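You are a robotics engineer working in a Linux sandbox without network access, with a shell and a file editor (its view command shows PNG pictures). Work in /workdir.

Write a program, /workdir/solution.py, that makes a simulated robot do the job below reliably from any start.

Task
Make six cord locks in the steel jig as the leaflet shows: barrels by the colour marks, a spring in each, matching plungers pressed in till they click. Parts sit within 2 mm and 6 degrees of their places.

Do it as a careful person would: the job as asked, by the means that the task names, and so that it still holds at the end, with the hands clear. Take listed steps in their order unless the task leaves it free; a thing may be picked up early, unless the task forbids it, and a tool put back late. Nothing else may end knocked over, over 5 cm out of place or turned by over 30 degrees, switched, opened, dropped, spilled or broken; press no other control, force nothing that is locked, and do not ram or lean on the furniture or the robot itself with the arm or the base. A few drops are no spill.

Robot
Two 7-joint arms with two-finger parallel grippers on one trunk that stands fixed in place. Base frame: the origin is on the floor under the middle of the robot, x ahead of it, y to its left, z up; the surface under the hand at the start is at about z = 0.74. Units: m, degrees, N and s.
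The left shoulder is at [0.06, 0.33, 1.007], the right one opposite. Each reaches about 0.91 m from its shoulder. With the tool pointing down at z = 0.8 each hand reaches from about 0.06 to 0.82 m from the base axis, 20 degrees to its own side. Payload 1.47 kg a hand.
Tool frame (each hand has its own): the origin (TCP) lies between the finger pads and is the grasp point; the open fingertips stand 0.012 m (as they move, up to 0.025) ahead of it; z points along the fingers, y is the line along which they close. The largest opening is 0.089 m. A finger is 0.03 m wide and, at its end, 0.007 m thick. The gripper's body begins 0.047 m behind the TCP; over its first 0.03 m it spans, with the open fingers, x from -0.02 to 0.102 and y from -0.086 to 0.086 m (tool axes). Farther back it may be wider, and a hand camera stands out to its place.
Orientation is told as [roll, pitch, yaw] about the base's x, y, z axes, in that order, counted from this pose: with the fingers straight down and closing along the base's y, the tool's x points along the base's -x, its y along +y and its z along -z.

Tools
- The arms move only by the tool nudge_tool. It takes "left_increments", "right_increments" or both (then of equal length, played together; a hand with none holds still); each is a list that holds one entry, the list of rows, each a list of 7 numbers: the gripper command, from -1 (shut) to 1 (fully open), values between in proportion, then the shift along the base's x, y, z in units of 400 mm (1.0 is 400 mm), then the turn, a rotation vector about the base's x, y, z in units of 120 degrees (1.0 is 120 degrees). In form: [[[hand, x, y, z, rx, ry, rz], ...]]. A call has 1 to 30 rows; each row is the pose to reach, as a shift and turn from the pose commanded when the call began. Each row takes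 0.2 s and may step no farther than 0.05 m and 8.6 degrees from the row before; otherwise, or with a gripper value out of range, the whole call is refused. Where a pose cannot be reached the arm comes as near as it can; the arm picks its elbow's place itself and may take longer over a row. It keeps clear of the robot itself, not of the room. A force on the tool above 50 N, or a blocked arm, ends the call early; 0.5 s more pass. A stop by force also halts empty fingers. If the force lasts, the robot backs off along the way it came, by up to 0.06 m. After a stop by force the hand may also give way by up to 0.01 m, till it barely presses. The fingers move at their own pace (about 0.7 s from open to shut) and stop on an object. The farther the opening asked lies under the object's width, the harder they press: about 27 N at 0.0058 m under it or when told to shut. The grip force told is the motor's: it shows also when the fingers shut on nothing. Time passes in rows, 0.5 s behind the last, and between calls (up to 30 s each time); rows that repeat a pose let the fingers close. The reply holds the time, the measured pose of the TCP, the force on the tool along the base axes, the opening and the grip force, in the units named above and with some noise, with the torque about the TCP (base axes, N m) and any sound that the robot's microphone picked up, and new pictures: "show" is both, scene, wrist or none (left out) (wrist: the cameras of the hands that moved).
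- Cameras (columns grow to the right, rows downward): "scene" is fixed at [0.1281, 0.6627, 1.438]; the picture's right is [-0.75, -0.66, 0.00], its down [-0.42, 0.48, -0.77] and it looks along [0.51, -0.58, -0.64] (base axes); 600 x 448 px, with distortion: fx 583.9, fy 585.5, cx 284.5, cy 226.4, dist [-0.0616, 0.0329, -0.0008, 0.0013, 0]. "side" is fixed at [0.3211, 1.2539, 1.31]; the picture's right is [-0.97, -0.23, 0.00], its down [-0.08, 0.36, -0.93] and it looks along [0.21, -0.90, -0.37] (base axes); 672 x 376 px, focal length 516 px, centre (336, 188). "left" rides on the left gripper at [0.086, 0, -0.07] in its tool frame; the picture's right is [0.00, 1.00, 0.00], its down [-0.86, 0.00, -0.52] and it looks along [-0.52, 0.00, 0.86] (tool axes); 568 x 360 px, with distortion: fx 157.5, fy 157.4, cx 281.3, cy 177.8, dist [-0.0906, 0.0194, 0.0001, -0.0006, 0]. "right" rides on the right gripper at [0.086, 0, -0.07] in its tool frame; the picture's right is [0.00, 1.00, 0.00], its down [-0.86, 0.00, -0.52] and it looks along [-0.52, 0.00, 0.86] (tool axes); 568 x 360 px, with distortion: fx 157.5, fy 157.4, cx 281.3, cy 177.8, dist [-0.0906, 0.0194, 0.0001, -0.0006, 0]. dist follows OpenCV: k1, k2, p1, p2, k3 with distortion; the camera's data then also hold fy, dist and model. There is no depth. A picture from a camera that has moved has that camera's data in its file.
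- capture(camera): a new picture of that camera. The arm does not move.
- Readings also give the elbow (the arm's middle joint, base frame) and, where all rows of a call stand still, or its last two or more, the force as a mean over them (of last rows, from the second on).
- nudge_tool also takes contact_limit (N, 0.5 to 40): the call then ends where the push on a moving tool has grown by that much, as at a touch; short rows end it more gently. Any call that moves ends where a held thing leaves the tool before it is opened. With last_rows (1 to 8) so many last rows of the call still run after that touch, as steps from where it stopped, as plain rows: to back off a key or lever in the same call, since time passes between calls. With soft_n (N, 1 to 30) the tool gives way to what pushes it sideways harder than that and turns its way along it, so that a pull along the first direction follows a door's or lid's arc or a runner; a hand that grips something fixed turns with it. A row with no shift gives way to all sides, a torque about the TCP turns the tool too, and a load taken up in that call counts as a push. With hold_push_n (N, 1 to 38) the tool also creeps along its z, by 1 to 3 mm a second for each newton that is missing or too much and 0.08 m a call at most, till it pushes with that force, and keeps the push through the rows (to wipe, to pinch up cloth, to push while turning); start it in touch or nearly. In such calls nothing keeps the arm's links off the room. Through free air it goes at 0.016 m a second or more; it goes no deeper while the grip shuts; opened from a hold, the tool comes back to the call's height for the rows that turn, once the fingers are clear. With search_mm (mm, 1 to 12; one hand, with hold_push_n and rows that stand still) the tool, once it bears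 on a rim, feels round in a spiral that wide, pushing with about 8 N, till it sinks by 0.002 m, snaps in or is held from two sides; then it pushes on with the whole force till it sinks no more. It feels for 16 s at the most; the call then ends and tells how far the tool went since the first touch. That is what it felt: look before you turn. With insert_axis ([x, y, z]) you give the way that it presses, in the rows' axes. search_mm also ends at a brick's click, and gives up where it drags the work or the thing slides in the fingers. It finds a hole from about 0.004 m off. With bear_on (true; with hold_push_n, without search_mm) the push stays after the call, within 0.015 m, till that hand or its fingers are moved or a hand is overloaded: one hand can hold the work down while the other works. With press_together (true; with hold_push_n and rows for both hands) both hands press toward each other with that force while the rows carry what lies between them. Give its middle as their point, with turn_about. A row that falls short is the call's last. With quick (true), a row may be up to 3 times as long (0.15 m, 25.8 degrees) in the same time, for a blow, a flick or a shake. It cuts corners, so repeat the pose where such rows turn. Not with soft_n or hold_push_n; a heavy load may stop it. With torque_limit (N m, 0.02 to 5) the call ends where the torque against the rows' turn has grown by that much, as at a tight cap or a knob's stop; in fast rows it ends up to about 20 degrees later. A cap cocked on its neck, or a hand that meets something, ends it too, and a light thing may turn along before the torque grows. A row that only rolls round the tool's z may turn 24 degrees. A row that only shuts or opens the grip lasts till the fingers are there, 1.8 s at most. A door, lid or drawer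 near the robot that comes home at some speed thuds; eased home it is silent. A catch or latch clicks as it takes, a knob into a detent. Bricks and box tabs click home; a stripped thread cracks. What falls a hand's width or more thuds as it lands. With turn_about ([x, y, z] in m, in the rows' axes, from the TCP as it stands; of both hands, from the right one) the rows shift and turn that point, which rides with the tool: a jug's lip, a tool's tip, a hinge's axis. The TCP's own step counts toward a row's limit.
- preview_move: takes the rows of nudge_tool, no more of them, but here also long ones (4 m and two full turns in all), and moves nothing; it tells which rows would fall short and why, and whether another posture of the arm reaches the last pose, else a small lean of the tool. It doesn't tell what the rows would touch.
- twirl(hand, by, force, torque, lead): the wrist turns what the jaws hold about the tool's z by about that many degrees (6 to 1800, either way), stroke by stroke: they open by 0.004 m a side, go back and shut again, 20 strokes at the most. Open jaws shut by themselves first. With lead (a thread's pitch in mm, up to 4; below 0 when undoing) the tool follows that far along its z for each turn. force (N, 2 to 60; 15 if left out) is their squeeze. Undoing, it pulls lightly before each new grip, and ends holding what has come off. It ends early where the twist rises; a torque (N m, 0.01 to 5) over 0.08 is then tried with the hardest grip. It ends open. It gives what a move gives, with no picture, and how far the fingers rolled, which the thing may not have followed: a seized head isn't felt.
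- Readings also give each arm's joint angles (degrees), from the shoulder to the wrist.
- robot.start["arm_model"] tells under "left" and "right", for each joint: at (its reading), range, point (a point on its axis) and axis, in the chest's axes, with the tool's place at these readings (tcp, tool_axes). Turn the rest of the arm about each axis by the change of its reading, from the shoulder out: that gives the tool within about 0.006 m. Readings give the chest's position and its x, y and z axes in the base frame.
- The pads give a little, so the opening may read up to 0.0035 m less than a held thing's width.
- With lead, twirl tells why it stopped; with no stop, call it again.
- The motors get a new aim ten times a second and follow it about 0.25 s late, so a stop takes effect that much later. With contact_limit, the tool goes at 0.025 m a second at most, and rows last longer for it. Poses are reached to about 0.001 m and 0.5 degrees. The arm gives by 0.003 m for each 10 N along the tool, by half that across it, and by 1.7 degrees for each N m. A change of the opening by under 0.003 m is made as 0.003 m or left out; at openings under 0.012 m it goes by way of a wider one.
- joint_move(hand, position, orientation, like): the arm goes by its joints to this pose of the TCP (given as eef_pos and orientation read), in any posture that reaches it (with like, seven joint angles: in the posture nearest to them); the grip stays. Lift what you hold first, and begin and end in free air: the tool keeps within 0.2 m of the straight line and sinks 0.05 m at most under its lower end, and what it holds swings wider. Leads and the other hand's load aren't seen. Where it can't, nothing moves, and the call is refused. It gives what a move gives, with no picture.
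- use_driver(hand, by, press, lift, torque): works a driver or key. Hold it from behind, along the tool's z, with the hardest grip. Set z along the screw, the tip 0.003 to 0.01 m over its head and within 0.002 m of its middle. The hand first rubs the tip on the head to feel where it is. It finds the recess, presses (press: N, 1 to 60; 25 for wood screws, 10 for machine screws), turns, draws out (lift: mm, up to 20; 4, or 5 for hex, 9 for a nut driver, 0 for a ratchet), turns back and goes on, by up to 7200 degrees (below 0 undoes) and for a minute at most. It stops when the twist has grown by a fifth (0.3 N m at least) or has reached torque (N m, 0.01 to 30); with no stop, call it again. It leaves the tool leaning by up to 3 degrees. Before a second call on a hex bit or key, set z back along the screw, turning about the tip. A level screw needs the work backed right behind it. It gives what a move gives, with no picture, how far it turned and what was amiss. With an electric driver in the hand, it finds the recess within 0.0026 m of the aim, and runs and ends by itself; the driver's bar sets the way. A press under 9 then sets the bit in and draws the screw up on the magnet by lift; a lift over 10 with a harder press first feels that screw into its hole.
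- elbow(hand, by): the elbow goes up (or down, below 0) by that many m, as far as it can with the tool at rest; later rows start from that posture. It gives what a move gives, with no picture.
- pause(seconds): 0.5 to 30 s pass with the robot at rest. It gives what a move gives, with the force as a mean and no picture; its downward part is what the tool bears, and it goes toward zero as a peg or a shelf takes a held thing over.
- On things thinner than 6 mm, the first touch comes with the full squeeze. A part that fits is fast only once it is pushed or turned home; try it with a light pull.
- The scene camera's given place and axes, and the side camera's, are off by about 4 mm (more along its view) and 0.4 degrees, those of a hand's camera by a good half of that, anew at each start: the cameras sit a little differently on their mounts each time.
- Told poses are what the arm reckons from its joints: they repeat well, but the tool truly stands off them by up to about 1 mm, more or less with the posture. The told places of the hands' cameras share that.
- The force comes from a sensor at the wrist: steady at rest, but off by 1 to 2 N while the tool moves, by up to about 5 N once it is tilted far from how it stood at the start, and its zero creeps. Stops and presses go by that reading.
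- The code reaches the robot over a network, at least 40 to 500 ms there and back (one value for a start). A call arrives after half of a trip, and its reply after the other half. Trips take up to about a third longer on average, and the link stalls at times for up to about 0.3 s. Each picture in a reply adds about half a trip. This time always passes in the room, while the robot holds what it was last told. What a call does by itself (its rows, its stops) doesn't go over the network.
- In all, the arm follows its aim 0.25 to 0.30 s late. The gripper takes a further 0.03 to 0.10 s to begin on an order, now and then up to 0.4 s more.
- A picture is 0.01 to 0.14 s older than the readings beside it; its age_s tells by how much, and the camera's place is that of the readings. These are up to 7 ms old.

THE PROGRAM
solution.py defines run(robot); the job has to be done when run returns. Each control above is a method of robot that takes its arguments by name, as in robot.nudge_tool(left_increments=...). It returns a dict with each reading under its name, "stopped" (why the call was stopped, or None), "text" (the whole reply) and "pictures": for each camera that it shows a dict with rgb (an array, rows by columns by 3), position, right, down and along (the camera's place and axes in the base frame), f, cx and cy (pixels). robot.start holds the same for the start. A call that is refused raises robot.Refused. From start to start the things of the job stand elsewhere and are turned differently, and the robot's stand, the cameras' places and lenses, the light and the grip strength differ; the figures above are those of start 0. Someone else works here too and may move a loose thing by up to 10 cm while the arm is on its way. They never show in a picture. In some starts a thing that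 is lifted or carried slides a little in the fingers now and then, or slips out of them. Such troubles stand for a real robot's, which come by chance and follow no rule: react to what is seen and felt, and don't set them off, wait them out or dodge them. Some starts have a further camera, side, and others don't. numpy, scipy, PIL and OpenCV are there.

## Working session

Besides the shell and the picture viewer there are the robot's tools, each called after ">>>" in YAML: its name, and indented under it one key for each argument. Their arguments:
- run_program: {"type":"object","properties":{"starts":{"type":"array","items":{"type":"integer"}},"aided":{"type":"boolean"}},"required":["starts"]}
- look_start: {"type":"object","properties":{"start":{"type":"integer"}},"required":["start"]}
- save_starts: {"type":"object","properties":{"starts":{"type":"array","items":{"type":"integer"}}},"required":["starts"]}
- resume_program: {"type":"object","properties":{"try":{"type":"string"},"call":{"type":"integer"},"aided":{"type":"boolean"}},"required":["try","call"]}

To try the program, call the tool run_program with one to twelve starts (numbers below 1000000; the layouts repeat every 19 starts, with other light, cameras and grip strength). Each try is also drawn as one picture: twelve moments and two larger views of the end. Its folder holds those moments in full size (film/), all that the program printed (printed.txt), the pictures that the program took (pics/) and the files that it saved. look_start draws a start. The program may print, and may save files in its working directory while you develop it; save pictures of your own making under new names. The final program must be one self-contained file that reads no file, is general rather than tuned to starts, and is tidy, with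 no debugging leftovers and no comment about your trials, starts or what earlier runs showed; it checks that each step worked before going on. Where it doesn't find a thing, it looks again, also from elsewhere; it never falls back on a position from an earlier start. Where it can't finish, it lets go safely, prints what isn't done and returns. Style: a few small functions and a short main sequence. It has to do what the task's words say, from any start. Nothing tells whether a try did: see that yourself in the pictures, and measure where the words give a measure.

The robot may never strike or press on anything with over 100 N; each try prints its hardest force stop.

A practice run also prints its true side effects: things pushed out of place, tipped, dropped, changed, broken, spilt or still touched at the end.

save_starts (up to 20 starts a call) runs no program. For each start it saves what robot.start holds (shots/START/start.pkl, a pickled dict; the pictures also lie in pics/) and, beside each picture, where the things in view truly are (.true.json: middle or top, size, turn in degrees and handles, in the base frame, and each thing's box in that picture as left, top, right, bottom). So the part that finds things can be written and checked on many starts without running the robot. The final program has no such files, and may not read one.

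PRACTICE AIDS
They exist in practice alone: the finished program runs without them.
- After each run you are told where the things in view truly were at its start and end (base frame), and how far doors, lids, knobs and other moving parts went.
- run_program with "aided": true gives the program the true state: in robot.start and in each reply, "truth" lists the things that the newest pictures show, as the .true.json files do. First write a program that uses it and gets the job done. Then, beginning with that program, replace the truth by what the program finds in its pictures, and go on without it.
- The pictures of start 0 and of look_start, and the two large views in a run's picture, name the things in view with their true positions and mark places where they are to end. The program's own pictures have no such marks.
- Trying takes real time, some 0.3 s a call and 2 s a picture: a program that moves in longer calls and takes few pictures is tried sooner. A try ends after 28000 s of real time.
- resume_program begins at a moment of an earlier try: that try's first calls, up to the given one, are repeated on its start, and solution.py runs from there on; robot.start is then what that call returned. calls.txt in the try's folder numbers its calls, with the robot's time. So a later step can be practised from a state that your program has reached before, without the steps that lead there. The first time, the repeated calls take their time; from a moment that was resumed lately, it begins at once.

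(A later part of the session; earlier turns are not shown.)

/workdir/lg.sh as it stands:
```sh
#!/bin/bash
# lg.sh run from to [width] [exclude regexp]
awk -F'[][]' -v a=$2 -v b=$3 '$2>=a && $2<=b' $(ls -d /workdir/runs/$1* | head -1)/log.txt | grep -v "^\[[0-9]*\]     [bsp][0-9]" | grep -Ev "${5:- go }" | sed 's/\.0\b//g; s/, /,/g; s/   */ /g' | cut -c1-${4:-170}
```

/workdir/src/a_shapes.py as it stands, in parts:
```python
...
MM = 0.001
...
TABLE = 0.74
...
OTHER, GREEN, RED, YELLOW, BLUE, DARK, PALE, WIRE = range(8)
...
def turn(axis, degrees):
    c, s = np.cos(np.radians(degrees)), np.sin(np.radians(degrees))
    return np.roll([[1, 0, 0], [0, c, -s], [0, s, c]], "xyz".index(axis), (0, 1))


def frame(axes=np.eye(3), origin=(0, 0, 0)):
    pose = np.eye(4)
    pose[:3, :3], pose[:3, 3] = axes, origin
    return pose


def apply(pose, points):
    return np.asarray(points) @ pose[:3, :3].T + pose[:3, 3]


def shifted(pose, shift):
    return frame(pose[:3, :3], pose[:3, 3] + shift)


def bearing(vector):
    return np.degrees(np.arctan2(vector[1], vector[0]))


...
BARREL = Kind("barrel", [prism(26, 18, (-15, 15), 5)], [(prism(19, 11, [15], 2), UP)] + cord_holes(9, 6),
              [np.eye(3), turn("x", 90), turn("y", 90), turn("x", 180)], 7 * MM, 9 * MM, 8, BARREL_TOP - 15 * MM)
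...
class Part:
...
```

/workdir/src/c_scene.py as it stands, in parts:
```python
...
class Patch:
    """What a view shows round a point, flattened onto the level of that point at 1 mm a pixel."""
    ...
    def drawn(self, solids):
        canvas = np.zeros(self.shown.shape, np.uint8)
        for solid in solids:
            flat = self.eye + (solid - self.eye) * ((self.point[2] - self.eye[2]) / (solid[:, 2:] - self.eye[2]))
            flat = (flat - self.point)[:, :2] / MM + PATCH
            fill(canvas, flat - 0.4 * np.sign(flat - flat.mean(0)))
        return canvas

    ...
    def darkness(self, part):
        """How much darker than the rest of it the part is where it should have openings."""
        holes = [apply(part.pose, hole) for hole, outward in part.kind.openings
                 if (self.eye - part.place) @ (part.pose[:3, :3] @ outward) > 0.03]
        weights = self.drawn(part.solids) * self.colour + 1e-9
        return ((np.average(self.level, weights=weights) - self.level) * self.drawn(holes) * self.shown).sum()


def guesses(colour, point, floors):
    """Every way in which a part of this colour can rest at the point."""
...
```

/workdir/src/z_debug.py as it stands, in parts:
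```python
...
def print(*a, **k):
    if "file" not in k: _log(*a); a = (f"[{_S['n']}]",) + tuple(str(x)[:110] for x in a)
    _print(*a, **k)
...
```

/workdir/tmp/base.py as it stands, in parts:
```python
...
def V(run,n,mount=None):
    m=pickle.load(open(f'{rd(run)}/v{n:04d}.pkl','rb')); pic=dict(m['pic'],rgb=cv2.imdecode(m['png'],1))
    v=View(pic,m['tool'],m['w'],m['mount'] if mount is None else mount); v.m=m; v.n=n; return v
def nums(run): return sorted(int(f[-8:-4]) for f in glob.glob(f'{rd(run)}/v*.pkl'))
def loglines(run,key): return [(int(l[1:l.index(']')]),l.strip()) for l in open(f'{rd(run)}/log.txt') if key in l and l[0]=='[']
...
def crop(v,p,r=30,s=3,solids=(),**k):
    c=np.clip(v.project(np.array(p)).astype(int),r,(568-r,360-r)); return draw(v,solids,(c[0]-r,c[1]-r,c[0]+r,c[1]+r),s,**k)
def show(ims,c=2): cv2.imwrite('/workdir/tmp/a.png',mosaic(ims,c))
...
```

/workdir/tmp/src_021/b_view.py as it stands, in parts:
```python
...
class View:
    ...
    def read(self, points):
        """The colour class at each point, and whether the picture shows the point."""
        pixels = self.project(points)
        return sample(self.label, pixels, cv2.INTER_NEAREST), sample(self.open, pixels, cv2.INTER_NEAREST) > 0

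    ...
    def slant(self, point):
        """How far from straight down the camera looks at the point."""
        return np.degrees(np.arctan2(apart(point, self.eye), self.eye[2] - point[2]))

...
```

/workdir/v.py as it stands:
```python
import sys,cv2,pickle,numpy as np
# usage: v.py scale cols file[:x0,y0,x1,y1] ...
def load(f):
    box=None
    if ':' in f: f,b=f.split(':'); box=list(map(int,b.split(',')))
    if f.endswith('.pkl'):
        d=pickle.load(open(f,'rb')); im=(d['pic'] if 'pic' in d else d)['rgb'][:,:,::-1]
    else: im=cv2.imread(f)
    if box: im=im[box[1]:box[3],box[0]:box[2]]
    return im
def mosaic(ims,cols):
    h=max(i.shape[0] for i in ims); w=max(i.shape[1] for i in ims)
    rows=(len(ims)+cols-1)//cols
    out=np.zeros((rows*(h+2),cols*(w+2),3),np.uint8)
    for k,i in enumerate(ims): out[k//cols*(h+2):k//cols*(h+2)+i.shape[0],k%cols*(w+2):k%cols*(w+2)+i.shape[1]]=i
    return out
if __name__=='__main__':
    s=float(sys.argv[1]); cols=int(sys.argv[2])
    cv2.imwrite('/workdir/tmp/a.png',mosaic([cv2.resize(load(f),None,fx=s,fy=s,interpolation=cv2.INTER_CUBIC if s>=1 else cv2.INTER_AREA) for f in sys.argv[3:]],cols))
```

```bash
cd /workdir; cat src/f_job.py src/z_debug.py
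```

```text
# ---------------------------------------------------------------- the workplace

MIDDLE = (0.45, 0.03)


class Bench:
    """The two arms, and what is known of the things on the table."""

    def __init__(self, robot):
        self.arms = [Arm(robot, "right"), Arm(robot, "left")]
        self.jig, self.board, self.parts, self.heights = None, [], [], np.full(CELLS, TABLE, np.float32)
        self.progress = [0] * len(POCKETS)   # how many of the stages each pocket is through
        self.locked = [False] * len(POCKETS)
        self.presses, self.leans, self.checked = [0] * len(POCKETS), {}, set()
        self.attempt, self.failures, self.surveyed = None, [], False
        self.troubles = self.detours = 0     # both since the last part went in

    def fitted(self, kind, pocket):
        """A part as it sits in this pocket."""
        middle = {BARREL: BARREL.seat, SPRING: BARREL_TOP - 19 * MM, PLUNGER: PLUNGER.seat - MM}[kind]
        pose = frame(self.jig.pose[:3, :3], np.append(self.jig.pocket(pocket)[:2], middle))
        return Part(kind, self.colour_for(kind, pocket), pose, JIG_TOP)

    def colour_for(self, kind, pocket):
        return WIRE if kind is SPRING else self.jig.colours[pocket]

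    def lock(self, pocket):
        return [self.fitted(kind, pocket) for kind in STAGES[:self.progress[pocket]]]

    def locks(self):
        return [solid for pocket in range(len(POCKETS)) for part in self.lock(pocket) for solid in part.solids]

    def fixtures(self):
        return [apply(self.jig.pose, JIG)] + self.board + self.locks() if self.jig else []

    def solids(self, without=None):
        return self.fixtures() + [solid for part in self.parts if part is not without for solid in part.solids]

    def relief(self, without=None):
        return Relief(self.heights, self.solids(without))

    def planner(self, without=None):
        return Planner(self.relief(without), self.failures)

    def floors_at(self, point):
        """The levels on which a part can rest at this point."""
        if any(lookup(~grown(~footprint(board), 3), point) for board in self.board):
            return SLOT_FLOOR, BOARD_TOP
        return (JIG_TOP, POCKET_FLOOR) if lookup(footprint(apply(self.jig.pose, JIG)), point) else (TABLE,)

    def spots(self):
        """A few clear places that both arms reach."""
        room = cv2.distanceTransform(np.uint8(self.relief().tight < TABLE + MM), cv2.DIST_L2, 3) * CELL
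        places = box(range(360, 561, 20), range(-160, 261, 20), [0])
        chosen = []
        for place in sorted(places, key=lambda p: 0.2 * apart(p, MIDDLE) - min(lookup(room, p), 0.09)):
            if lookup(room, place) > 0.03 and all(apart(place, other) > 0.07 for other in chosen):
                chosen.append(place)
        return chosen[:3]

    def travel(self, arm, aim):
        """Bring a hand over an aim and down to it, with the other hand out of the way."""
        for other in self.arms:
            if other is not arm and apart(other.aim, other.home) > 0.01:
                self.park(other)
        relief = self.relief()
        route = [raised(end, max(CRUISE - end[2], 0)) for end in (arm.aim, aim)]
        if any(relief.crowding(step, arm.opening) for step in np.linspace(*route, 12)[1:-1]):
            route[1:1] = [np.array([min(end[0], 0.58), *end[1:]]) for end in route]
        arm.go(*route, aim)

    def park(self, arm):
        """Bring a hand home, or as near to it as its posture lets it, and straighten the arm."""
        try:
            self.travel(arm, arm.home)
        except Trouble:
            if arm.reply["stopped"] or arm.aim[2] < CRUISE:
                raise
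        arm.straighten()

    def photograph(self, arm):
        """Four pictures over this arm's half of the table; after trouble from somewhat other places."""
        if arm.contorted:
            self.park(arm)
        views, arm.opening = [], OPEN
        aside = np.random.uniform(-0.04, 0.04, 2) * (self.troubles > 0)
        near, far = (0.21, 0.47) if arm.sign > 0 else (-0.03, -0.27)
        for x, y, tilt in ((0.4, far, 10), (0.64, far, 30), (0.64, near, 30), (0.4, near, 10)):
            self.travel(arm, np.array([x - abs(aside[0]), y + aside[1], 0.87, 0, tilt]))
            views.append(arm.look())
        arm.mount = arm.mount @ mount_error(views)
        return [View(*view.shot, arm.mount) for view in views]

    def survey(self):
        """Find the jig, the board, the loose parts and all that is in the way."""
        views = self.photograph(self.arms[0]) + self.photograph(self.arms[1])
        jig = find_jig(views)
        if jig is None:
            raise Trouble("the jig isn't to be seen")
        self.jig, self.board, self.parts = jig, find_board(views), [part for part in self.parts if part.jammed]
        hidden = self.locks() + [apply(jig.pose, mark) for mark in MARKS] + [part.solids[0] for part in self.parts]
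        bulk = opened(clutter(views, self.fixtures()) > TABLE + MM, disc(7)) > 0
        self.parts += find_parts(views, COLOURS, self.floors_at, hidden, ~grown(~bulk, 10))
        bulk = opened(clutter(views, self.solids()) > TABLE + MM, disc(5)) > 0
        self.parts += find_parts(views, [WIRE], self.floors_at, hidden, grown(bulk, 1) | footprint(apply(jig.pose, JIG)))
        self.heights, self.surveyed = clutter(views, self.solids()), True

    def finished(self):
        return (min(self.progress) == len(STAGES) and len(self.checked) == len(POCKETS)
                and not self.unpressed() and not self.leans)

    def unpressed(self):
        return [pocket for pocket, count in enumerate(self.progress)
                if count == len(STAGES) and not self.locked[pocket] and self.presses[pocket] < 2]


# ---------------------------------------------------------------- the steps

def lookout(arm, aim, point, relief):
    """An aim like this one from which the camera looks down on the point past the fingers; or else one over it."""
    height = CRUISE - (0 if arm.load else 0.014)
    for tilt, swing in product((min(aim[4], 10), 20, 30), (0, 30, -30, 60, -60, 90, -90, 120, -120)):
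        trial = aim_for(CAMERA, point, aim[3] + swing, tilt)
        trial = arm.unwound(raised(trial, height - trial[2]))
        if arm.strain(trial) < np.inf and relief.crowding(trial, arm.opening) < np.inf:
            return trial
    return raised(aim, height - aim[2])


def choose(bench, kind):
    """The next part to take, the way to take it, and its pocket; None for a pocket means a clear spot."""
    def rank(part):
        failures = sum(apart(way.aim, part.place) < 0.02 for way in bench.failures)
        return failures, part.quality < (0.62 if kind is SPRING else 0.75), not part.upright, apart(part.place, bench.jig.pose[:, 3])

    pockets = [i for i, count in enumerate(bench.progress) if count == STAGES.index(kind)]
    colours = [bench.colour_for(kind, pocket) for pocket in pockets]
    wanted = sorted((part for part in bench.parts if part.kind is kind and part.colour in colours), key=rank)
    near = [part.place for part in wanted] + [bench.jig.pocket(pocket) for pocket in pockets]
    blocking = [part for part in bench.parts if part not in wanted and any(apart(part.place, p) < 0.04 for p in near)]
    spots = bench.spots()
    for part in wanted + blocking * bool(wanted):
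        planner, handy = bench.planner(part), apart(part.place, MIDDLE) < 0.17
        for pocket, colour in zip(pockets, colours) if part in wanted and part.upright else ():
            free = all(apart(other.place, bench.jig.pocket(pocket)) > 0.024 or other is part or other.kind is SPRING
                       for other in bench.parts)
            way = free and part.colour == colour and planner.grip(bench.arms, part, partial(planner.into, bench.jig, pocket))
            if way and (way.cost < 8 or handy):
                return part, way, pocket
        way = planner.grip(bench.arms, part, partial(planner.onto, spots))
        if way:
            return part, way, None
    return None


def examine(bench, part, way):
    """Look at a part from straight above and from over its grip; the part as it is seen from there."""
    arm, bench.attempt = way.arm, way
    if arm.contorted:
        bench.park(arm)
    arm.opening = way.width + PLAY
    bench.travel(arm, lookout(arm, way.aim, part.place, bench.relief()))
    views = [arm.look()]
    bench.travel(arm, raised(way.aim, 0.03))
    views.append(arm.look())
    for chosen in (views, views[1:], views[:1]):
        seen = identify(chosen, part.colour, part.place, bench.floors_at(part.place))
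        if convincing(seen):
            seen.examined, seen.jammed, bench.parts[bench.parts.index(part)] = True, part.jammed, seen
            return seen
        if seen and seen.quality < 0.1:
            break
    bench.parts.remove(part)
    raise Trouble(f"the {part.kind.name} isn't where it seemed to be")


def reconsider(bench, kind):
    """Look closely at a part that has the colour of a missing one but was taken for another kind."""
    colours = [bench.colour_for(kind, i) for i, count in enumerate(bench.progress) if count == STAGES.index(kind)]
    for part in sorted(bench.parts, key=lambda part: part.quality):
        if part.colour in colours and not part.examined:
            planner = bench.planner(part)
            way = planner.grip(bench.arms, part, partial(planner.onto, bench.spots()))
            if way:
                return examine(bench, part, way)
    raise Trouble(f"no {kind.name} is in sight that a hand can take")


def take(bench, part, way):
    """Lift a part; False if from close by it turns out to need another grip."""
    arm, (heading, tilt), seen = way.arm, way.aim[3:], examine(bench, part, way)
    turned = min((wrapped(other - heading) for other in headings(seen)), key=abs)
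    aim, width = pinch(seen, heading + turned, tilt, way.edgewise)
    now, before = faced(seen, heading).top, faced(part, heading).top
    if seen.kind is not part.kind or now @ before < 0.9 or abs(now[2] - before[2]) > 0.1 or abs(turned) > 20:
        return False
    arm.go(np.array([*aim[:2], arm.aim[2], *aim[3:]]))
    if arm.lower(aim[2], 0.005) > 3 * MM:
        raise Trouble(f"the fingers met something on the way down to the {part.kind.name}")
    arm.grip(0)
    shut = arm.width
    if not width - 4.5 * MM < shut < width + 1.5 * MM:
        arm.grip(width + PLAY)
        raise Trouble(f"the fingers shut to {shut / MM:.1f} mm on the {part.kind.name}")
    arm.load, arm.tilt = in_hand(seen, aim), tilt
    arm.load.pose[[0, 2], 3] = apply(np.linalg.inv(arm.tool), seen.place)[[0, 2]]
    bench.parts.remove(seen)
    arm.rise(0.03)
    return True


def check_grip(arm):
    if arm.width < 5 * MM:
        raise Trouble(f"the {arm.load.kind.name} has slipped out of the fingers")


def let_go(arm):
    arm.grip(arm.width + PLAY)
    arm.load = None
    arm.rise(0.03)


def clear_spot(bench, arm):
    """The aim at which the held part rests on a clear spot."""
    check_grip(arm)
    way = bench.attempt = bench.planner().onto(bench.spots(), arm, arm.load, arm.width, arm.tilt)
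    if way is None:
        raise Trouble("there is no clear spot to set the part down")
    return way.aim


def set_down(bench, arm):
    """Put the held part on a clear spot, upright if that can be done."""
    aim = clear_spot(bench, arm)
    bench.travel(arm, raised(aim, 0.03))
    check_grip(arm)
    arm.lower(aim[2] - 1 * MM, 0.003)
    part = replace(arm.held, surface=TABLE, examined=False)
    let_go(arm)
    bench.parts.append(part)


def pour(bench, arm):
    """Turn the held barrel's mouth down close over the table, so that its spring slides out."""
    aim = raised(clear_spot(bench, arm), 0.015)
    bench.travel(arm, np.append(aim[:4], arm.tilt))
    arm.go(aim)
    arm.rise(0.015)
    bench.parts.append(Part(SPRING, WIRE, resting(SPRING, np.eye(3), arm.held.place, TABLE)))
    arm.load.jammed = bench.surveyed = False


def inspect(bench, arm, aim, pocket):
    """Look down on a pocket: find the jig afresh, and note how far its lock has come and what is amiss with it."""
    bench.travel(arm, lookout(arm, aim, bench.jig.pocket(pocket), bench.relief()))
    view = arm.look()
    jig = bench.jig.seen_in([view])
    if jig is None:
        raise Trouble("the jig is no longer where it was")
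    bench.jig, pose = jig, frame(jig.pose[:3, :3], jig.pocket(pocket))
    count = contents(view, pose, jig.colours[pocket])
    bench.progress[pocket] = count and max(bench.progress[pocket], 1)
    lean = lean_of(view, pose, bench.lock(pocket)) if count else np.zeros(3)
    if np.linalg.norm(lean) > 2.5 * MM:
        bench.leans[pocket] = lean
        raise Trouble(f"the barrel leans in pocket {pocket + 1}")
    if count == 2 and not shows_ring(view, pose):
        bench.progress[pocket] = 0
        bench.parts.append(replace(bench.fitted(BARREL, pocket), jammed=True))
        raise Trouble(f"the spring has jammed in pocket {pocket + 1}")
    bench.progress[pocket], bench.locked[pocket] = count, bench.locked[pocket] and count == len(STAGES)
    return count


def line_up(bench, arm, aim, pocket):
    """From close over a barrel, the aim that has it in the middle between the jaws."""
    barrel, jaws = bench.fitted(BARREL, pocket), arm.tool[:3, 1]
    pose, agreed = refine([arm.look()], barrel.model, barrel.pose, (2, 2, 0.01, 0.01, 0.01, 1), (4, 3, 2.5))
    aim = aim + (*jaws * ((pose[:3, 3] - barrel.place) @ jaws) * (agreed > 15), 0, 0)
    arm.go(raised(aim, 0.02))
    return aim


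def sink(arm, aim, long_way):
    """Lower the held part into its hole, feeling for that if it lands on the rim."""
    kind = arm.load.kind
    beyond, rim = {BARREL: (3 * MM, 2 * MM), SPRING: (1 * MM, 2 * MM), PLUNGER: (3 * MM, 9 * MM)}[kind]
    short = arm.lower(aim[2] - beyond, 0.002) - beyond
    for _ in range(2):
        short = arm.feel(aim[2]) if short > rim else short
    if short > 3.5 * MM:
        raise Trouble(f"the {kind.name} stops {short / MM:.1f} mm short of its seat")
    astray = (aim - arm.aim)[:3] @ long_way
    if kind is SPRING and abs(astray) > 0.7 * MM:
        arm.shift(astray * long_way)


def insert(bench, arm, pocket):
    """Bring the held part to its place in the jig and let it go there."""
    check_grip(arm)
    kind, yaw = arm.load.kind, bearing(bench.jig.pose[:, 0])
    way = bench.attempt = bench.planner().into(bench.jig, pocket, arm, arm.load, arm.width, arm.tilt)
    if way is None:
        raise Trouble("the pocket can't be reached with this grip")
    if inspect(bench, arm, way.aim, pocket) != STAGES.index(kind):
        raise Trouble(f"pocket {pocket + 1} isn't ready for its {kind.name}")
    heading = way.aim[3] + wrapped(bearing(bench.jig.pose[:, 0]) - yaw)
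    aim = aim_for(arm.load.place, np.append(bench.jig.pocket(pocket)[:2], kind.seat), heading, arm.tilt)
    bench.travel(arm, raised(aim, 0.022))
    aim = aim if kind is BARREL else line_up(bench, arm, aim, pocket)
    check_grip(arm)
    arm.clicked = False
    sink(arm, aim, bench.jig.pose[:3, 0])
    bench.progress[pocket], bench.locked[pocket] = STAGES.index(kind) + 1, kind is PLUNGER and arm.clicked
    let_go(arm)
    if inspect(bench, arm, aim, pocket) <= STAGES.index(kind):
        raise Trouble(f"the {kind.name} isn't to be seen in pocket {pocket + 1}")
    bench.failures = [way for way in bench.failures if apart(way.aim, aim) > 0.03]
    bench.detours = bench.troubles = 0


def reseat(bench, pocket):
    """Pinch the top of a lock that leans, and draw it over the middle of its pocket."""
    lean, top = bench.leans.pop(pocket), bench.lock(pocket)[2 * (bench.progress[pocket] == len(STAGES))]
    way = bench.attempt = bench.planner().around(bench.arms, top, lean)
    if way is None:
        raise Trouble(f"no hand can straighten the lock in pocket {pocket + 1}")
    arm = way.arm
    arm.opening = way.width + 1.5 * PLAY
    bench.travel(arm, way.aim + (*lean[:2], 0.03, 0, 0))
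    arm.lower(way.aim[2] + 4 * MM, 0.003)
    arm.grip(0)
    arm.shift((way.aim - arm.aim)[:3] * (1, 1, 0), 0.002, contact_limit=8)
    let_go(arm)
    inspect(bench, arm, way.aim, pocket)


def review(bench, pocket):
    """Have a last look at a finished lock."""
    bench.checked.add(pocket)
    way = bench.planner().upon(bench.arms, bench.jig, pocket)
    if way and inspect(bench, way.arm, way.aim, pocket) != len(STAGES):
        raise Trouble(f"the lock in pocket {pocket + 1} isn't whole")


def press(bench, pocket):
    """Press a plunger in with the shut fingertips till it clicks."""
    bench.presses[pocket] += 1
    way = bench.attempt = bench.planner().upon(bench.arms, bench.jig, pocket)
    if way is None:
        raise Trouble(f"no hand can press the plunger in pocket {pocket + 1}")
    arm = way.arm
    arm.opening, arm.clicked = 0, False
    bench.travel(arm, raised(way.aim, 0.03))
    arm.grip(0)
    for force in (22, 30, 38):
        arm.go(raised(way.aim, 0.006))
        arm.push(way.aim[2] - force * 0.8 * MM - 0.004, force, 0.002)
        arm.rise(0.04)
        bench.locked[pocket] = arm.clicked
        if arm.clicked:
            return
    raise Trouble(f"the plunger in pocket {pocket + 1} doesn't click")


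def advance(bench):
    """Do the next thing that the earliest unfinished stage needs."""
    if not bench.surveyed:
        clear_hands(bench)
        bench.survey()
    if bench.leans:
        return reseat(bench, min(bench.leans))
    if bench.unpressed():
        return press(bench, bench.unpressed()[0])
    if min(bench.progress) == len(STAGES):
        return review(bench, min(set(range(len(POCKETS))) - bench.checked))
    kind, bench.detours = STAGES[min(bench.progress)], bench.detours + 1
    if bench.detours > 7:
        raise Trouble(f"no {kind.name} gets any nearer to the jig")
    plan = choose(bench, kind)
    if plan is None:
        return reconsider(bench, kind)
    part, way, pocket = plan
    if not take(bench, part, way):
        return
    if pocket is not None:
        return insert(bench, way.arm, pocket)
    if part.jammed and abs(part.top[2]) < 0.7:
        pour(bench, way.arm)
    set_down(bench, way.arm)


def clear_hands(bench):
    """Raise both hands and set down what they hold."""
    for arm in bench.arms:
        if arm.opening == 0 and not arm.load:
            arm.grip(arm.width + PLAY)
        arm.rise(max(CRUISE - arm.aim[2], 0))
        if arm.load and arm.contorted:
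            bench.park(arm)
        if arm.load and arm.width > 5 * MM:
            set_down(bench, arm)
        arm.load = None


def withdraw(bench):
    clear_hands(bench)
    for arm in bench.arms:
        bench.travel(arm, arm.home)


def tried(robot, bench, step):
    """Whether a step went well; if not, its way is shunned and the table is to be surveyed anew."""
    try:
        step(bench)
    except (Trouble, robot.Refused) as trouble:
        print("Trouble:", trouble)
        bench.failures += [bench.attempt] * (bench.attempt is not None)
        bench.attempt, bench.troubles, bench.detours, bench.surveyed = None, bench.troubles + 1, 0, False
        return False
    return True


def report(bench):
    for pocket, count in enumerate(bench.progress):
        if count < len(STAGES):
            print(f"Not done: pocket {pocket + 1} lacks its", ", ".join(kind.name for kind in STAGES[count:]))
        elif not bench.locked[pocket]:
            print(f"Not done: the plunger in pocket {pocket + 1} has not clicked")
    print(sum(bench.locked), "of", len(POCKETS), "cord locks are made.")


def run(robot):
    bench = Bench(robot)
    for _ in range(150):
        if bench.troubles > 10 or bench.finished():
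            break
        tried(robot, bench, advance)
    any(tried(robot, bench, withdraw) for _ in range(4))
    report(bench)


# ======== development logging (not part of the final program)
import pickle as _pk, time as _tm, traceback as _tb
_LOG = open("log.txt", "w")
_S = dict(n=0, truth=None, t0=_tm.time(), view=0)
def _log(*a):
    print(f"[{_S['n']}]", *a, file=_LOG, flush=True)
def _mm(p): return np.round(np.asarray(p)[:3] * 1000, 1).tolist()
def _aim(a): return _mm(a) + np.round(a[3:]).tolist()
def _part(p): return "None" if p is None else f"{p.kind.name}{p.colour}@{_mm(p.place)} up={np.round(p.pose[:3,2],2).tolist()} yaw={bearing(p.pose[:,0]):.0f}"
def _true(p, kind=None):
    T = [t for t in _S["truth"] or [] if (kind or "l") in t["name"] and "jig" not in t["name"]]
    if not T: return ""
    t = min(T, key=lambda t: np.linalg.norm(np.array(t["centre"]) - p))
    return f"TRUE {t['name'][:4]}{t['name'][-7:]} d={_mm(np.array(t['centre']) - p)} yaw={t['yaw']} tilt={t['tilt']}"
class _Robot:
    def __init__(s, r): s.r, s.Refused, s.start = r, r.Refused, r.start
    def __getattr__(s, name):
        def f(**k):
            _S["n"] += 1
            t = _tm.time(); r = getattr(s.r, name)(**k); _S[name] = _S.get(name, 0) + _tm.time() - t
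            if r.get("truth"): _S["truth"] = r["truth"]
            extra = [l[:150] for l in r["text"].split("\n") if not l.startswith(("left_", "right_", "chest", "time_s", "truth", "picture")) and l.strip()
                     and "changed by as much" not in l and "joints allow" not in l]
            if extra and name != "capture": _log("   reply:", extra)
            return r
        return f
_look = Arm.look
def _l(self):
    r = self.robot.capture(camera=self.side); pic = r["pictures"][self.side]
    meta = dict(pic={k: v for k, v in pic.items() if k != "rgb"}, tool=self.tool, w=self.width, mount=self.mount, side=self.side, truth=r.get("truth"),
                load=None if not self.load else (self.load.kind.name, self.load.colour, self.load.pose), png=cv2.imencode(".png", pic["rgb"])[1])
    _pk.dump(meta, open(f"v{_S['n']:04d}.pkl", "wb"))
    if self.load and r.get("truth"): _log("   in hand", _true(self.held.place, self.load.kind.name), "w", round(self.width * 1000, 1))
    return View(pic, self.tool, self.width, self.mount)
Arm.look = _l
def _wrap(owner, name, after):
    old = getattr(owner, name) if owner else globals()[name]
    def new(*a, **k):
        r = old(*a, **k); after(r, *a, **k); return r
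    setattr(owner, name, new) if owner else globals().__setitem__(name, new)
def _survey(r, b):
    _log("survey jig", _mm(b.jig.pose[:, 3]), round(bearing(b.jig.pose[:, 0]), 1), b.jig.colours, "board", len(b.board), "progress", b.progress,
         {k.name: sum(p.kind is k for p in b.parts) for k in STAGES}, "mounts", [_mm(a.mount[:, 3]) for a in b.arms])
    _log("   ", "; ".join(f"{p.kind.name[0]}{p.colour}{'' if p.upright else 'L'}({p.place[0]*1000:.0f},{p.place[1]*1000:.0f})" for p in b.parts))
    cv2.imwrite(f"h{_S['n']:04d}.png", np.uint8(np.sqrt((b.relief().tight - TABLE).clip(0) / 0.3) * 255)[::-1, ::-1])
_wrap(Bench, "survey", _survey)
_wrap(None, "choose", lambda r, b, k: _log("CHOOSE", *(["nothing"] if r is None else [_part(r[0]), f"q={r[0].quality:.2f}", r[1].arm.side, _aim(r[1].aim), f"cost {r[1].cost:.1f} pocket", r[2]])))
_wrap(Arm, "go", lambda r, a, *aims: _log("   go", a.side[0], _aim(a.aim), "J", np.round(a.reply[a.side + "_joint angles"]).astype(int).tolist()))
_go = Arm.go
def _g(a, *aims):
    start = _aim(a.aim), a.reply[a.side + "_joint angles"]
    try: _go(a, *aims)
    except Trouble:
        _log("   GO FAILED", a.side, start, "->", [_aim(x) for x in aims], "at", _aim(a.aim), a.reply[a.side + "_orientation"], a.reply[a.side + "_joint angles"], a.reply["text"][-300:].replace("\n", "|")); raise
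Arm.go = _g
_wrap(None, "lean_of", lambda r, v, p, lock: np.linalg.norm(r) > 0.0015 and _log("   lean", _mm(r)))
_wrap(None, "line_up", lambda r, b, a, aim, i: _log("   line_up", _mm(r - aim)))
_wrap(Arm, "straighten", lambda r, a: _log("   straighten", a.side[0], "J", np.round(a.reply[a.side + "_joint angles"]).astype(int).tolist()))
_wrap(Arm, "feel", lambda r, a, h: _log(f"   feel short={r*1000:.1f}", _aim(a.aim)))
_wrap(None, "identify", lambda r, views, *a, **k: len(views) <= 3 and _log("   seen", _part(r), f"q={r.quality:.2f} " + _true(r.place, r.kind.name) if r else ""))
_wrap(Arm, "push", lambda r, a, h, f, p: _log(f"   lower f={f} short={r*1000:.1f}", _aim(a.aim), "F", a.reply[a.side + "_force"], "stop" if a.reply["stopped"] else "", "w", round(a.width * 1000, 1)))
_wrap(None, "inspect", lambda r, b, a, aim, i: _log("   inspect", i, "->", r, _true(b.fitted(STAGES[r - 1], i).place, STAGES[r - 1].name) if r and not a.load else ""))
_print = print
def print(*a, **k):
    if "file" not in k: _log(*a); a = (f"[{_S['n']}]",) + tuple(str(x)[:110] for x in a)
    _print(*a, **k)
_run = run
def run(robot):
    try: _run(_Robot(robot))
    except Exception: _log(_tb.format_exc()); raise
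    print("calls", _S["n"], "real s", round(_tm.time() - _S["t0"]), "moves", round(_S["nudge_tool"]), "pics", round(_S["capture"]))
```

```bash
cd /workdir; ls runs | tail -15; ./lg.sh 027_start2 1 175 175 "straighten| go |in hand" | head -120
```

```text
021_start10
021_start17
021_start18
021_start22
021_start24
021_start25
021_start26
021_start27
021_start4
022_start2
023_start2
024_start2
025_start2
026_start2
027_start2
[22] survey jig [605.5,165.7,760] 151.5 [2,4,3,4,3,2] board 1 progress [1,1,1,1,1,1] {'barrel': 0,'spring': 7,'plunger': 5} mounts [[-1.5,0.4,-1.4],[0.5,2.6,-1.7]]
[22] CHOOSE spring7@[472.5,7.8,749] up=[0,0,1] yaw=0 q=0.75 left [472.5,7.8,772.9,-45,0] cost 0.8 pocket 0
[26] seen spring7@[473.5,7.8,749] up=[0,0,1] yaw=0 q=0.77 TRUE larg spring d=[-0.5,0.2,0] yaw=-175 tilt=0
[28] lower f=4 short=0 [473.5,7.8,772.9,-45,-0] F [0.7,0.5,-0.5] w 18.9
[32] inspect 0 -> 1 
[35] line_up [0.1,-0,0]
[37] lower f=4 short=0 [695.6,108.2,807,61,0] F [0.6,0.5,-0.4] w 10
[41] Trouble: the spring has jammed in pocket 1
[63] survey jig [605.3,165.6,760] 151.5 [2,4,3,4,3,2] board 1 progress [0,1,1,1,1,1] {'barrel': 1,'spring': 5,'plunger': 6} mounts [[-1.8,0.5,-1.5],[0.3,2.4,-2.3]]
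[63] CHOOSE barrel2@[698.9,106.4,765] up=[0,0,1] yaw=151 q=1.00 left [689,111.8,788.2,-29,60] cost 7.1 pocket None
[67] seen barrel2@[699.1,107.6,764.9] up=[0,-0,1] yaw=151 q=0.76 TRUE red barrel d=[0.9,-0.6,0.1] yaw=-28 tilt=0
[69] lower f=4 short=0 [689.2,113.1,788.2,-29,60] F [0.9,0.1,-0.4] w 27.2
[73] lower f=4 short=1.2 [500.9,80,771.2,-1,-20] F [0.5,0.4,0.1] stop w 18
[75] CHOOSE barrel2@[480.1,79.6,756.1] up=[0.98,-0.01,0.18] yaw=178 q=0.76 left [473.2,79.7,770.4,-0,0] cost 10.3 pocket None
[79] seen barrel2@[481.1,79.6,752.8] up=[1,-0.02,-0] yaw=173 q=0.89 TRUE red barrel d=[0.9,0.4,0.2] yaw=112 tilt=90
[79] CHOOSE barrel2@[481.1,79.6,752.8] up=[1,-0.02,-0] yaw=173 q=0.89 left [462.8,80.1,769.1,-1,60] cost 4.6 pocket None
[83] seen barrel2@[481.4,79.7,752.8] up=[-1,0.02,-0] yaw=-25 q=0.89 TRUE red barrel d=[0.6,0.3,0.2] yaw=112 tilt=90
[83] CHOOSE barrel2@[481.4,79.7,752.8] up=[-1,0.02,-0] yaw=-25 q=0.89 left [488.4,79.5,768.3,-1,0] cost 11.5 pocket None
[89] seen barrel2@[481.2,79.6,752.8] up=[1,-0.03,-0] yaw=-156 q=0.89 TRUE red barrel d=[0.8,0.4,0.2] yaw=112 tilt=90
[89] CHOOSE barrel2@[481.2,79.6,752.8] up=[1,-0.03,-0] yaw=-156 q=0.89 left [462.9,80.2,769.1,-2,60] cost 4.6 pocket None
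[93] seen barrel2@[480.6,79.7,755] up=[-0,0,-1] yaw=-2 q=0.86 TRUE red barrel d=[1.4,0.3,-2] yaw=112 tilt=90
[93] CHOOSE barrel2@[480.6,79.7,755] up=[-0,0,-1] yaw=-2 q=0.86 left [480.6,79.7,777.5,-2,0] cost 0.1 pocket 0
[99] seen barrel2@[481.2,79.8,752.9] up=[1,-0.03,-0] yaw=177 q=0.89 TRUE red barrel d=[0.8,0.2,0.1] yaw=112 tilt=90
[99] CHOOSE barrel2@[481.2,79.8,752.9] up=[1,-0.03,-0] yaw=177 q=0.89 left [462.9,80.3,769.1,-1,60] cost 4.6 pocket None
[103] seen barrel2@[481.1,79.9,752.9] up=[-1,0.02,0] yaw=-171 q=0.88 TRUE red barrel d=[0.9,0.1,0.1] yaw=112 tilt=90
[103] Trouble: no barrel gets any nearer to the jig
[125] survey jig [605.6,165.2,760] 151.4 [2,4,3,4,3,2] board 1 progress [0,1,1,1,1,1] {'barrel': 1,'spring': 6,'plunger': 6} mounts [[-1.8,0.6,-1.6],[0.6,2.3,-1.7]]
[125] CHOOSE barrel2@[481.1,79.9,752.9] up=[-1,0.02,0] yaw=-171 q=0.88 left [488.1,79.7,768.4,-1,0] cost 11.5 pocket None
[129] seen barrel2@[481,79.1,752.8] up=[1,-0.03,-0] yaw=-142 q=0.87 TRUE red barrel d=[1,0.9,0.2] yaw=112 tilt=90
[129] CHOOSE barrel2@[481,79.1,752.8] up=[1,-0.03,-0] yaw=-142 q=0.87 right [462.7,79.6,769.1,-2,60] cost 5.5 pocket None
[135] seen barrel2@[481.7,79.7,753] up=[-1,0.02,-0] yaw=5 q=0.88 TRUE red barrel d=[0.3,0.3,0] yaw=112 tilt=90
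[135] CHOOSE barrel2@[481.7,79.7,753] up=[-1,0.02,-0] yaw=5 q=0.88 left [488.7,79.6,768.5,-1,0] cost 11.5 pocket None
[141] seen barrel2@[481.1,79.3,752.8] up=[1,-0.03,-0] yaw=-122 q=0.87 TRUE red barrel d=[0.9,0.7,0.2] yaw=112 tilt=90
[141] CHOOSE barrel2@[481.1,79.3,752.8] up=[1,-0.03,-0] yaw=-122 q=0.87 right [462.8,80,769.1,-2,60] cost 5.5 pocket None
[147] seen barrel2@[481.7,79.8,752.9] up=[-1,0.02,-0] yaw=0 q=0.89 TRUE red barrel d=[0.3,0.2,0.1] yaw=112 tilt=90
[147] CHOOSE barrel2@[481.7,79.8,752.9] up=[-1,0.02,-0] yaw=0 q=0.89 left [488.7,79.6,768.4,-1,0] cost 11.5 pocket None
[153] seen barrel2@[481.1,79,752.8] up=[1,-0.02,-0] yaw=-159 q=0.88 TRUE red barrel d=[0.9,1,0.2] yaw=112 tilt=90
[153] CHOOSE barrel2@[481.1,79,752.8] up=[1,-0.02,-0] yaw=-159 q=0.88 right [462.8,79.4,769.1,-1,60] cost 5.5 pocket None
[159] seen barrel2@[481.7,79.7,752.9] up=[-1,0.03,-0] yaw=16 q=0.89 TRUE red barrel d=[0.3,0.3,0.1] yaw=112 tilt=90
[159] CHOOSE barrel2@[481.7,79.7,752.9] up=[-1,0.03,-0] yaw=16 q=0.89 left [488.7,79.5,768.4,-1,0] cost 11.5 pocket None
[165] seen barrel2@[481,79.2,752.8] up=[1,-0.03,-0] yaw=-163 q=0.88 TRUE red barrel d=[1,0.8,0.2] yaw=112 tilt=90
[165] Trouble: no barrel gets any nearer to the jig
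```

```bash
cd /workdir; cat tmp/base.py; cat tmp/fake.py; ls runs/027_start2 | head -40
```

```text
import sys,glob,re,pickle,time; sys.path.insert(0,'/workdir')
for _f in sorted(glob.glob('/workdir/src/[a-y]_*.py')): exec(compile(open(_f).read(),_f,'exec'))
from v import mosaic
np.set_printoptions(precision=2,suppress=True,linewidth=170,legacy='1.25')
PAL=np.array([[255,0,255],[0,150,0],[255,0,0],[255,255,0],[0,0,255],[40,40,40],[220,220,220],[0,255,255]])
KN={k.name:k for k in STAGES}
def rd(run): return sorted(glob.glob(f'/workdir/runs/{run}*'),key=len)[0]
def V(run,n,mount=None):
    m=pickle.load(open(f'{rd(run)}/v{n:04d}.pkl','rb')); pic=dict(m['pic'],rgb=cv2.imdecode(m['png'],1))
    v=View(pic,m['tool'],m['w'],m['mount'] if mount is None else mount); v.m=m; v.n=n; return v
def nums(run): return sorted(int(f[-8:-4]) for f in glob.glob(f'{rd(run)}/v*.pkl'))
def loglines(run,key): return [(int(l[1:l.index(']')]),l.strip()) for l in open(f'{rd(run)}/log.txt') if key in l and l[0]=='[']
def draw(v,solids=(),box=(0,0,568,360),s=2,lab=False,txt=None):
    im=v.rgb
    if lab: im=PAL[v.label]*(0.5+0.5*v.open[...,None])
    im=np.clip((np.clip(im[box[1]:box[3],box[0]:box[2],::-1],0,255)/255.)**0.75*255,0,255).astype(np.uint8)
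    im=cv2.resize(im,None,fx=s,fy=s,interpolation=cv2.INTER_CUBIC if not lab else cv2.INTER_NEAREST)
    for so in solids:
        uv=(v.project(so)-box[:2]+0.5)*s-0.5
        cv2.polylines(im,[cv2.convexHull(np.int32(np.clip(uv,-5000,5000)*16))],True,(255,0,255),1,cv2.LINE_AA,4)
    cv2.putText(im,txt or str(v.n),(2,12),0,0.45,(255,255,255),1,cv2.LINE_AA)
    return im
def crop(v,p,r=30,s=3,solids=(),**k):
    c=np.clip(v.project(np.array(p)).astype(int),r,(568-r,360-r)); return draw(v,solids,(c[0]-r,c[1]-r,c[0]+r,c[1]+r),s,**k)
def show(ims,c=2): cv2.imwrite('/workdir/tmp/a.png',mosaic(ims,c))
def truejig(run):
    for n in nums(run):
        for t in pickle.load(open(f'{rd(run)}/v{n:04d}.pkl','rb'))['truth'] or []:
            if 'lock jig' in t['name']: return Jig(frame(turn('z',t['yaw']),np.array(t['centre'])+[0,0,0.01]),[2,4,3,4,3,2])
__name__='x'
exec(open('/workdir/tmp/t13.py').read())
class A(Arm):
    def __init__(s,side): s.side,s.sign=side,1 if side=='left' else -1; s.shoulder=np.array([0.06,0.33*s.sign,1.007]); s.aim=s.home=np.array([0.38,0.47*s.sign,0.96,0,0]); s.load=None; s.opening=0.03
def resurvey(run,n,progress):
    vs=surveyviews(run,n); b=Bench.__new__(Bench); b.progress=progress; b.parts=[]; b.failures=[]; b.arms=[0,1]; b.photograph=lambda a:vs[4*a:4*a+4]; b.survey(); b.arms=[A('right'),A('left')]; return b,vs
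def aimtxt(a): return np.round(a*[1000,1000,1000,1,1]).astype(int).tolist()
def plantxt(r): return 'nothing' if r is None else f"{r[0].kind.name[0]}{r[0].colour} {r[1].arm.side} {aimtxt(r[1].aim)} cost {r[1].cost:.1f} pocket {r[2]}"
def hmap(b): return cv2.cvtColor(np.uint8(np.sqrt((b.relief().tight - TABLE).clip(0) / 0.3) * 255)[::-1, ::-1],cv2.COLOR_GRAY2BGR)
calls.txt
film
film.png
h0022.png
h0063.png
h0125.png
h0187.png
h0249.png
h0305.png
h0361.png
h0423.png
h0479.png
h0543.png
h0601.png
h0644.png
log.txt
pics
printed.txt
solution.py
v0006.pkl
v0008.pkl
v0010.pkl
v0012.pkl
v0016.pkl
v0018.pkl
v0020.pkl
v0022.pkl
v0024.pkl
v0026.pkl
v0032.pkl
v0034.pkl
v0041.pkl
v0047.pkl
v0049.pkl
v0051.pkl
v0053.pkl
v0057.pkl
v0059.pkl
v0061.pkl
v0063.pkl
```

```bash
cd /workdir; cat > tmp/t40.py <<'E'
exec(open('/workdir/tmp/base.py').read())
ns=[n for n in nums('027_start2') if 75<=n<=103]
show([crop(V('027_start2',n),(0.482,0.080,0.753),r=40,s=4) for n in ns],4)
print(ns)
E
python3 tmp/t40.py
```

```text
[77, 79, 81, 83, 87, 89, 91, 93, 97, 99, 101, 103]
```

View /workdir/tmp/a.png

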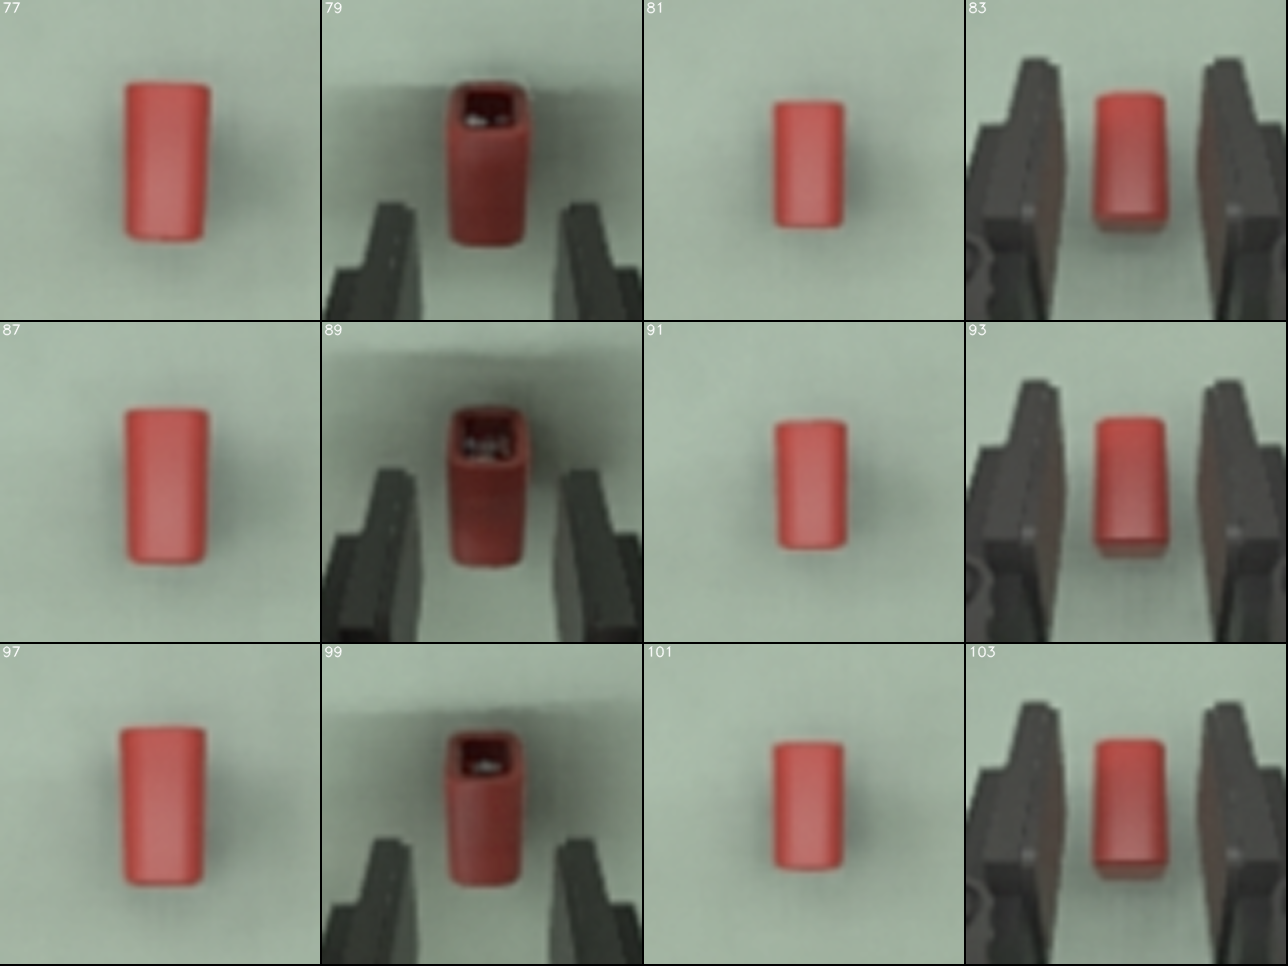

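```bash
cd /workdir; cat > tmp/t41.py <<'E'
exec(open('/workdir/tmp/base.py').read())
def table(views,colour,point,floors,search=10):
    flats = [Patch(view, np.append(point[:2], TABLE + 15 * MM), colour) for view in views]
    scored=[]
    for part in guesses(colour, point, floors):
        fit = sum(cv2.matchTemplate(flat.evidence, np.float32(flat.drawn(part.solids)[search:-search, search:-search]),cv2.TM_CCORR) for flat in flats)
        _, score, _, shift = cv2.minMaxLoc(fit)
        scored.append((score, replace(part, pose=shifted(part.pose, np.append(np.subtract(shift, search), 0) * MM))))
    scored.sort(key=lambda e:-e[0])
    for s,p in scored[:7]:
        areas=[]
        for f in flats:
            holes=[apply(p.pose,h) for h,o in p.kind.openings if (f.eye-p.place)@(p.pose[:3,:3]@o)>0.03]
            areas.append(int((f.drawn(holes)*f.shown).sum()))
        print('  ',p.kind.name,p.pose[:3,2],round(s),[round(f.darkness(p)) for f in flats],areas)
for a,b in ((77,79),(81,83),(91,93),(101,103)):
    print(a,b); table([V('027_start2',a),V('027_start2',b)],RED,np.array([0.481,0.0797,0.753]),(TABLE,))
E
python3 tmp/t41.py
```

```text
77 79
   barrel [1. 0. 0.] 1147 [0, 55] [0, 107]
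   barrel [-1.  0.  0.] 1147 [0, 0] [0, 0]
   plunger [0. 0. 1.] 1055 [0, 0] [0, 0]
   barrel [0. 0. 1.] 1046 [-16, -9] [264, 277]
   barrel [ 0. -0. -1.] 1046 [0, 0] [0, 0]
   plunger [ 0. -0. -1.] 990 [0, 0] [0, 0]
   plunger [-0.98  0.    0.19] 979 [0, 0] [0, 0]
81 83
   barrel [1. 0. 0.] 1017 [0, 0] [0, 0]
   barrel [-1.  0.  0.] 1017 [0, 15] [0, 33]
   plunger [0. 0. 1.] 995 [0, 0] [0, 0]
   barrel [0. 0. 1.] 988 [-18, -23] [264, 267]
   barrel [ 0. -0. -1.] 988 [0, 0] [0, 0]
   barrel [0. 0. 1.] 908 [-14, -18] [250, 256]
   barrel [ 0.  0. -1.] 908 [0, 0] [0, 0]
91 93
   barrel [0. 0. 1.] 1026 [-17, -24] [261, 265]
   barrel [ 0. -0. -1.] 1026 [0, 0] [0, 0]
   barrel [1. 0. 0.] 1007 [0, 0] [0, 0]
   barrel [-1.  0.  0.] 1007 [0, 15] [0, 33]
   plunger [0. 0. 1.] 981 [0, 0] [0, 0]
   barrel [0. 0. 1.] 911 [-14, -19] [252, 258]
   barrel [ 0.  0. -1.] 911 [0, 0] [0, 0]
101 103
   barrel [0. 0. 1.] 995 [-17, -23] [263, 265]
   barrel [ 0. -0. -1.] 995 [0, 0] [0, 0]
   barrel [1. 0. 0.] 992 [0, 0] [0, 0]
   barrel [-1.  0.  0.] 992 [0, 16] [0, 33]
   plunger [0. 0. 1.] 990 [0, 0] [0, 0]
   barrel [0. 0. 1.] 905 [-14, -19] [252, 257]
   barrel [ 0.  0. -1.] 905 [0, 0] [0, 0]
```

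```bash
cd /workdir; cat > tmp/t42.py <<'E'
exec(open('/workdir/tmp/base.py').read())
# darkness in claimed openings, for true barrels / plungers / lying parts in all logged close looks
import collections
rows=collections.defaultdict(list)
def stats(f,p):
    holes=[apply(p.pose,h) for h,o in p.kind.openings[:1] if (f.eye-p.place)@(p.pose[:3,:3]@o)>0.03]
    m=f.drawn(holes)*f.shown>0
    if m.sum()<15: return None
    w=f.drawn(p.solids)*f.colour+1e-9
    d=(np.average(f.level,weights=w)-f.level)[m]
    return [m.sum(),d.mean(),np.percentile(d,75),(d-0.5).clip(0).mean()]
for run in sorted(glob.glob('/workdir/runs/02[1-7]*')):
    run=run.split('/')[-1]; ns=nums(run)
    for n,l in loglines(run,'seen '):
        m=re.search(r'seen (barrel|plunger)(\d)@\[([-\d., ]+)\] up=\[([-\d., ]+)\] yaw=(-?\d+) q=([\d.]+) TRUE.*tilt=(\d+)',l)
        if not m or float(m[6])<0.75 or n not in ns or n-2 not in ns: continue
        if run.startswith('027') and n>103: continue
        pl=np.array(eval(m[3]))/1000; up=np.array(eval(m[4])); col=int(m[2])
        for k in (n-2,n):
            v=V(run,k); f=Patch(v,np.append(pl[:2],TABLE+15*MM),col)
            if int(m[7])<10 and up[2]>0.9:
                p=Part(BARREL,col,frame(turn('z',float(m[5])),pl))
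                s=stats(f,p)
                if s: rows[m[1],col].append(s)
            elif m[1]=='barrel' and abs(up[2])<0.3:
                for sg in (1,-1):
                    p=Part(BARREL,col,frame(turn('z',bearing(up*sg))@turn('y',90),pl))
                    s=stats(f,p)
                    if s: print(run,k,col,sg,'slant',round(v.slant(pl)),np.array(s))
for k,r in rows.items():
    r=np.array(r); print(k,len(r),'min',r.min(0),'med',np.median(r,0),'max',r.max(0))
E
python3 tmp/t42.py
```

```text
024_start2 79 2 1 slant 32 [106.     0.26   0.49   0.04]
024_start2 130 2 -1 slant 34 [111.    -0.13  -0.08   0.  ]
024_start2 142 2 -1 slant 33 [107.    -0.09  -0.04   0.  ]
024_start2 188 2 -1 slant 33 [107.    -0.13  -0.08   0.  ]
024_start2 202 2 -1 slant 33 [108.    -0.08  -0.02   0.  ]
024_start2 214 2 -1 slant 33 [108.    -0.06  -0.     0.  ]
024_start2 226 2 -1 slant 33 [107.    -0.08  -0.02   0.  ]
024_start2 238 2 -1 slant 33 [109.    -0.08  -0.02   0.  ]
024_start2 290 2 -1 slant 33 [110.    -0.12  -0.07   0.  ]
024_start2 302 2 -1 slant 34 [110.    -0.09  -0.04   0.  ]
024_start2 314 2 -1 slant 33 [109.    -0.08  -0.03   0.  ]
024_start2 326 2 -1 slant 33 [107.    -0.08  -0.04   0.  ]
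024_start2 456 2 -1 slant 35 [116.    -0.08  -0.02   0.  ]
024_start2 468 2 -1 slant 34 [118.    -0.07  -0.01   0.  ]
024_start2 480 2 -1 slant 34 [118.    -0.07  -0.     0.  ]
024_start2 492 2 -1 slant 34 [119.    -0.07   0.     0.  ]
024_start2 504 2 -1 slant 34 [118.    -0.08  -0.03   0.  ]
024_start2 516 2 -1 slant 34 [119.    -0.09  -0.02   0.  ]
024_start2 646 2 1 slant 11 [22.    0.77  0.83  0.27]
024_start2 654 2 1 slant 11 [21.    0.59  0.69  0.09]
024_start2 660 2 1 slant 19 [44.    0.22  0.25  0.  ]
024_start2 690 2 1 slant 18 [44.    0.2   0.23  0.  ]
024_start2 702 2 1 slant 19 [51.    0.21  0.26  0.  ]
024_start2 714 2 1 slant 19 [44.    0.22  0.24  0.  ]
026_start2 375 4 1 slant 32 [107.     0.37   0.54   0.08]
026_start2 414 4 1 slant 14 [47.    0.85  1.06  0.36]
027_start2 79 2 1 slant 32 [105.     0.52   0.86   0.16]
027_start2 83 2 1 slant 14 [33.    0.5   0.57  0.03]
027_start2 89 2 1 slant 38 [136.     0.45   0.64   0.06]
027_start2 99 2 1 slant 33 [110.     0.63   0.85   0.18]
027_start2 103 2 1 slant 14 [33.    0.47  0.5   0.  ]
('barrel', 2) 48 min [251.     0.03   0.26   0.  ] med [264.     0.35   0.53   0.04] max [289.     0.66   0.98   0.27]
('barrel', 4) 46 min [251.     0.14   0.3    0.  ] med [266.     0.38   0.56   0.06] max [289.     0.76   1.11   0.33]
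('barrel', 3) 46 min [248.    -0.17  -0.16   0.  ] med [266.     0.42   0.59   0.07] max [317.     0.65   0.95   0.24]
('plunger', 4) 54 min [256.    -0.32  -0.3    0.  ] med [278.    -0.09  -0.08   0.  ] max [305.    -0.01   0.01   0.  ]
('plunger', 2) 46 min [249.    -0.22  -0.21   0.  ] med [271.    -0.07  -0.06   0.  ] max [310.     0.02   0.05   0.  ]
('plunger', 3) 42 min [256.    -0.22  -0.21   0.  ] med [272.5   -0.07  -0.06   0.  ] max [296.    -0.03  -0.01   0.  ]
```

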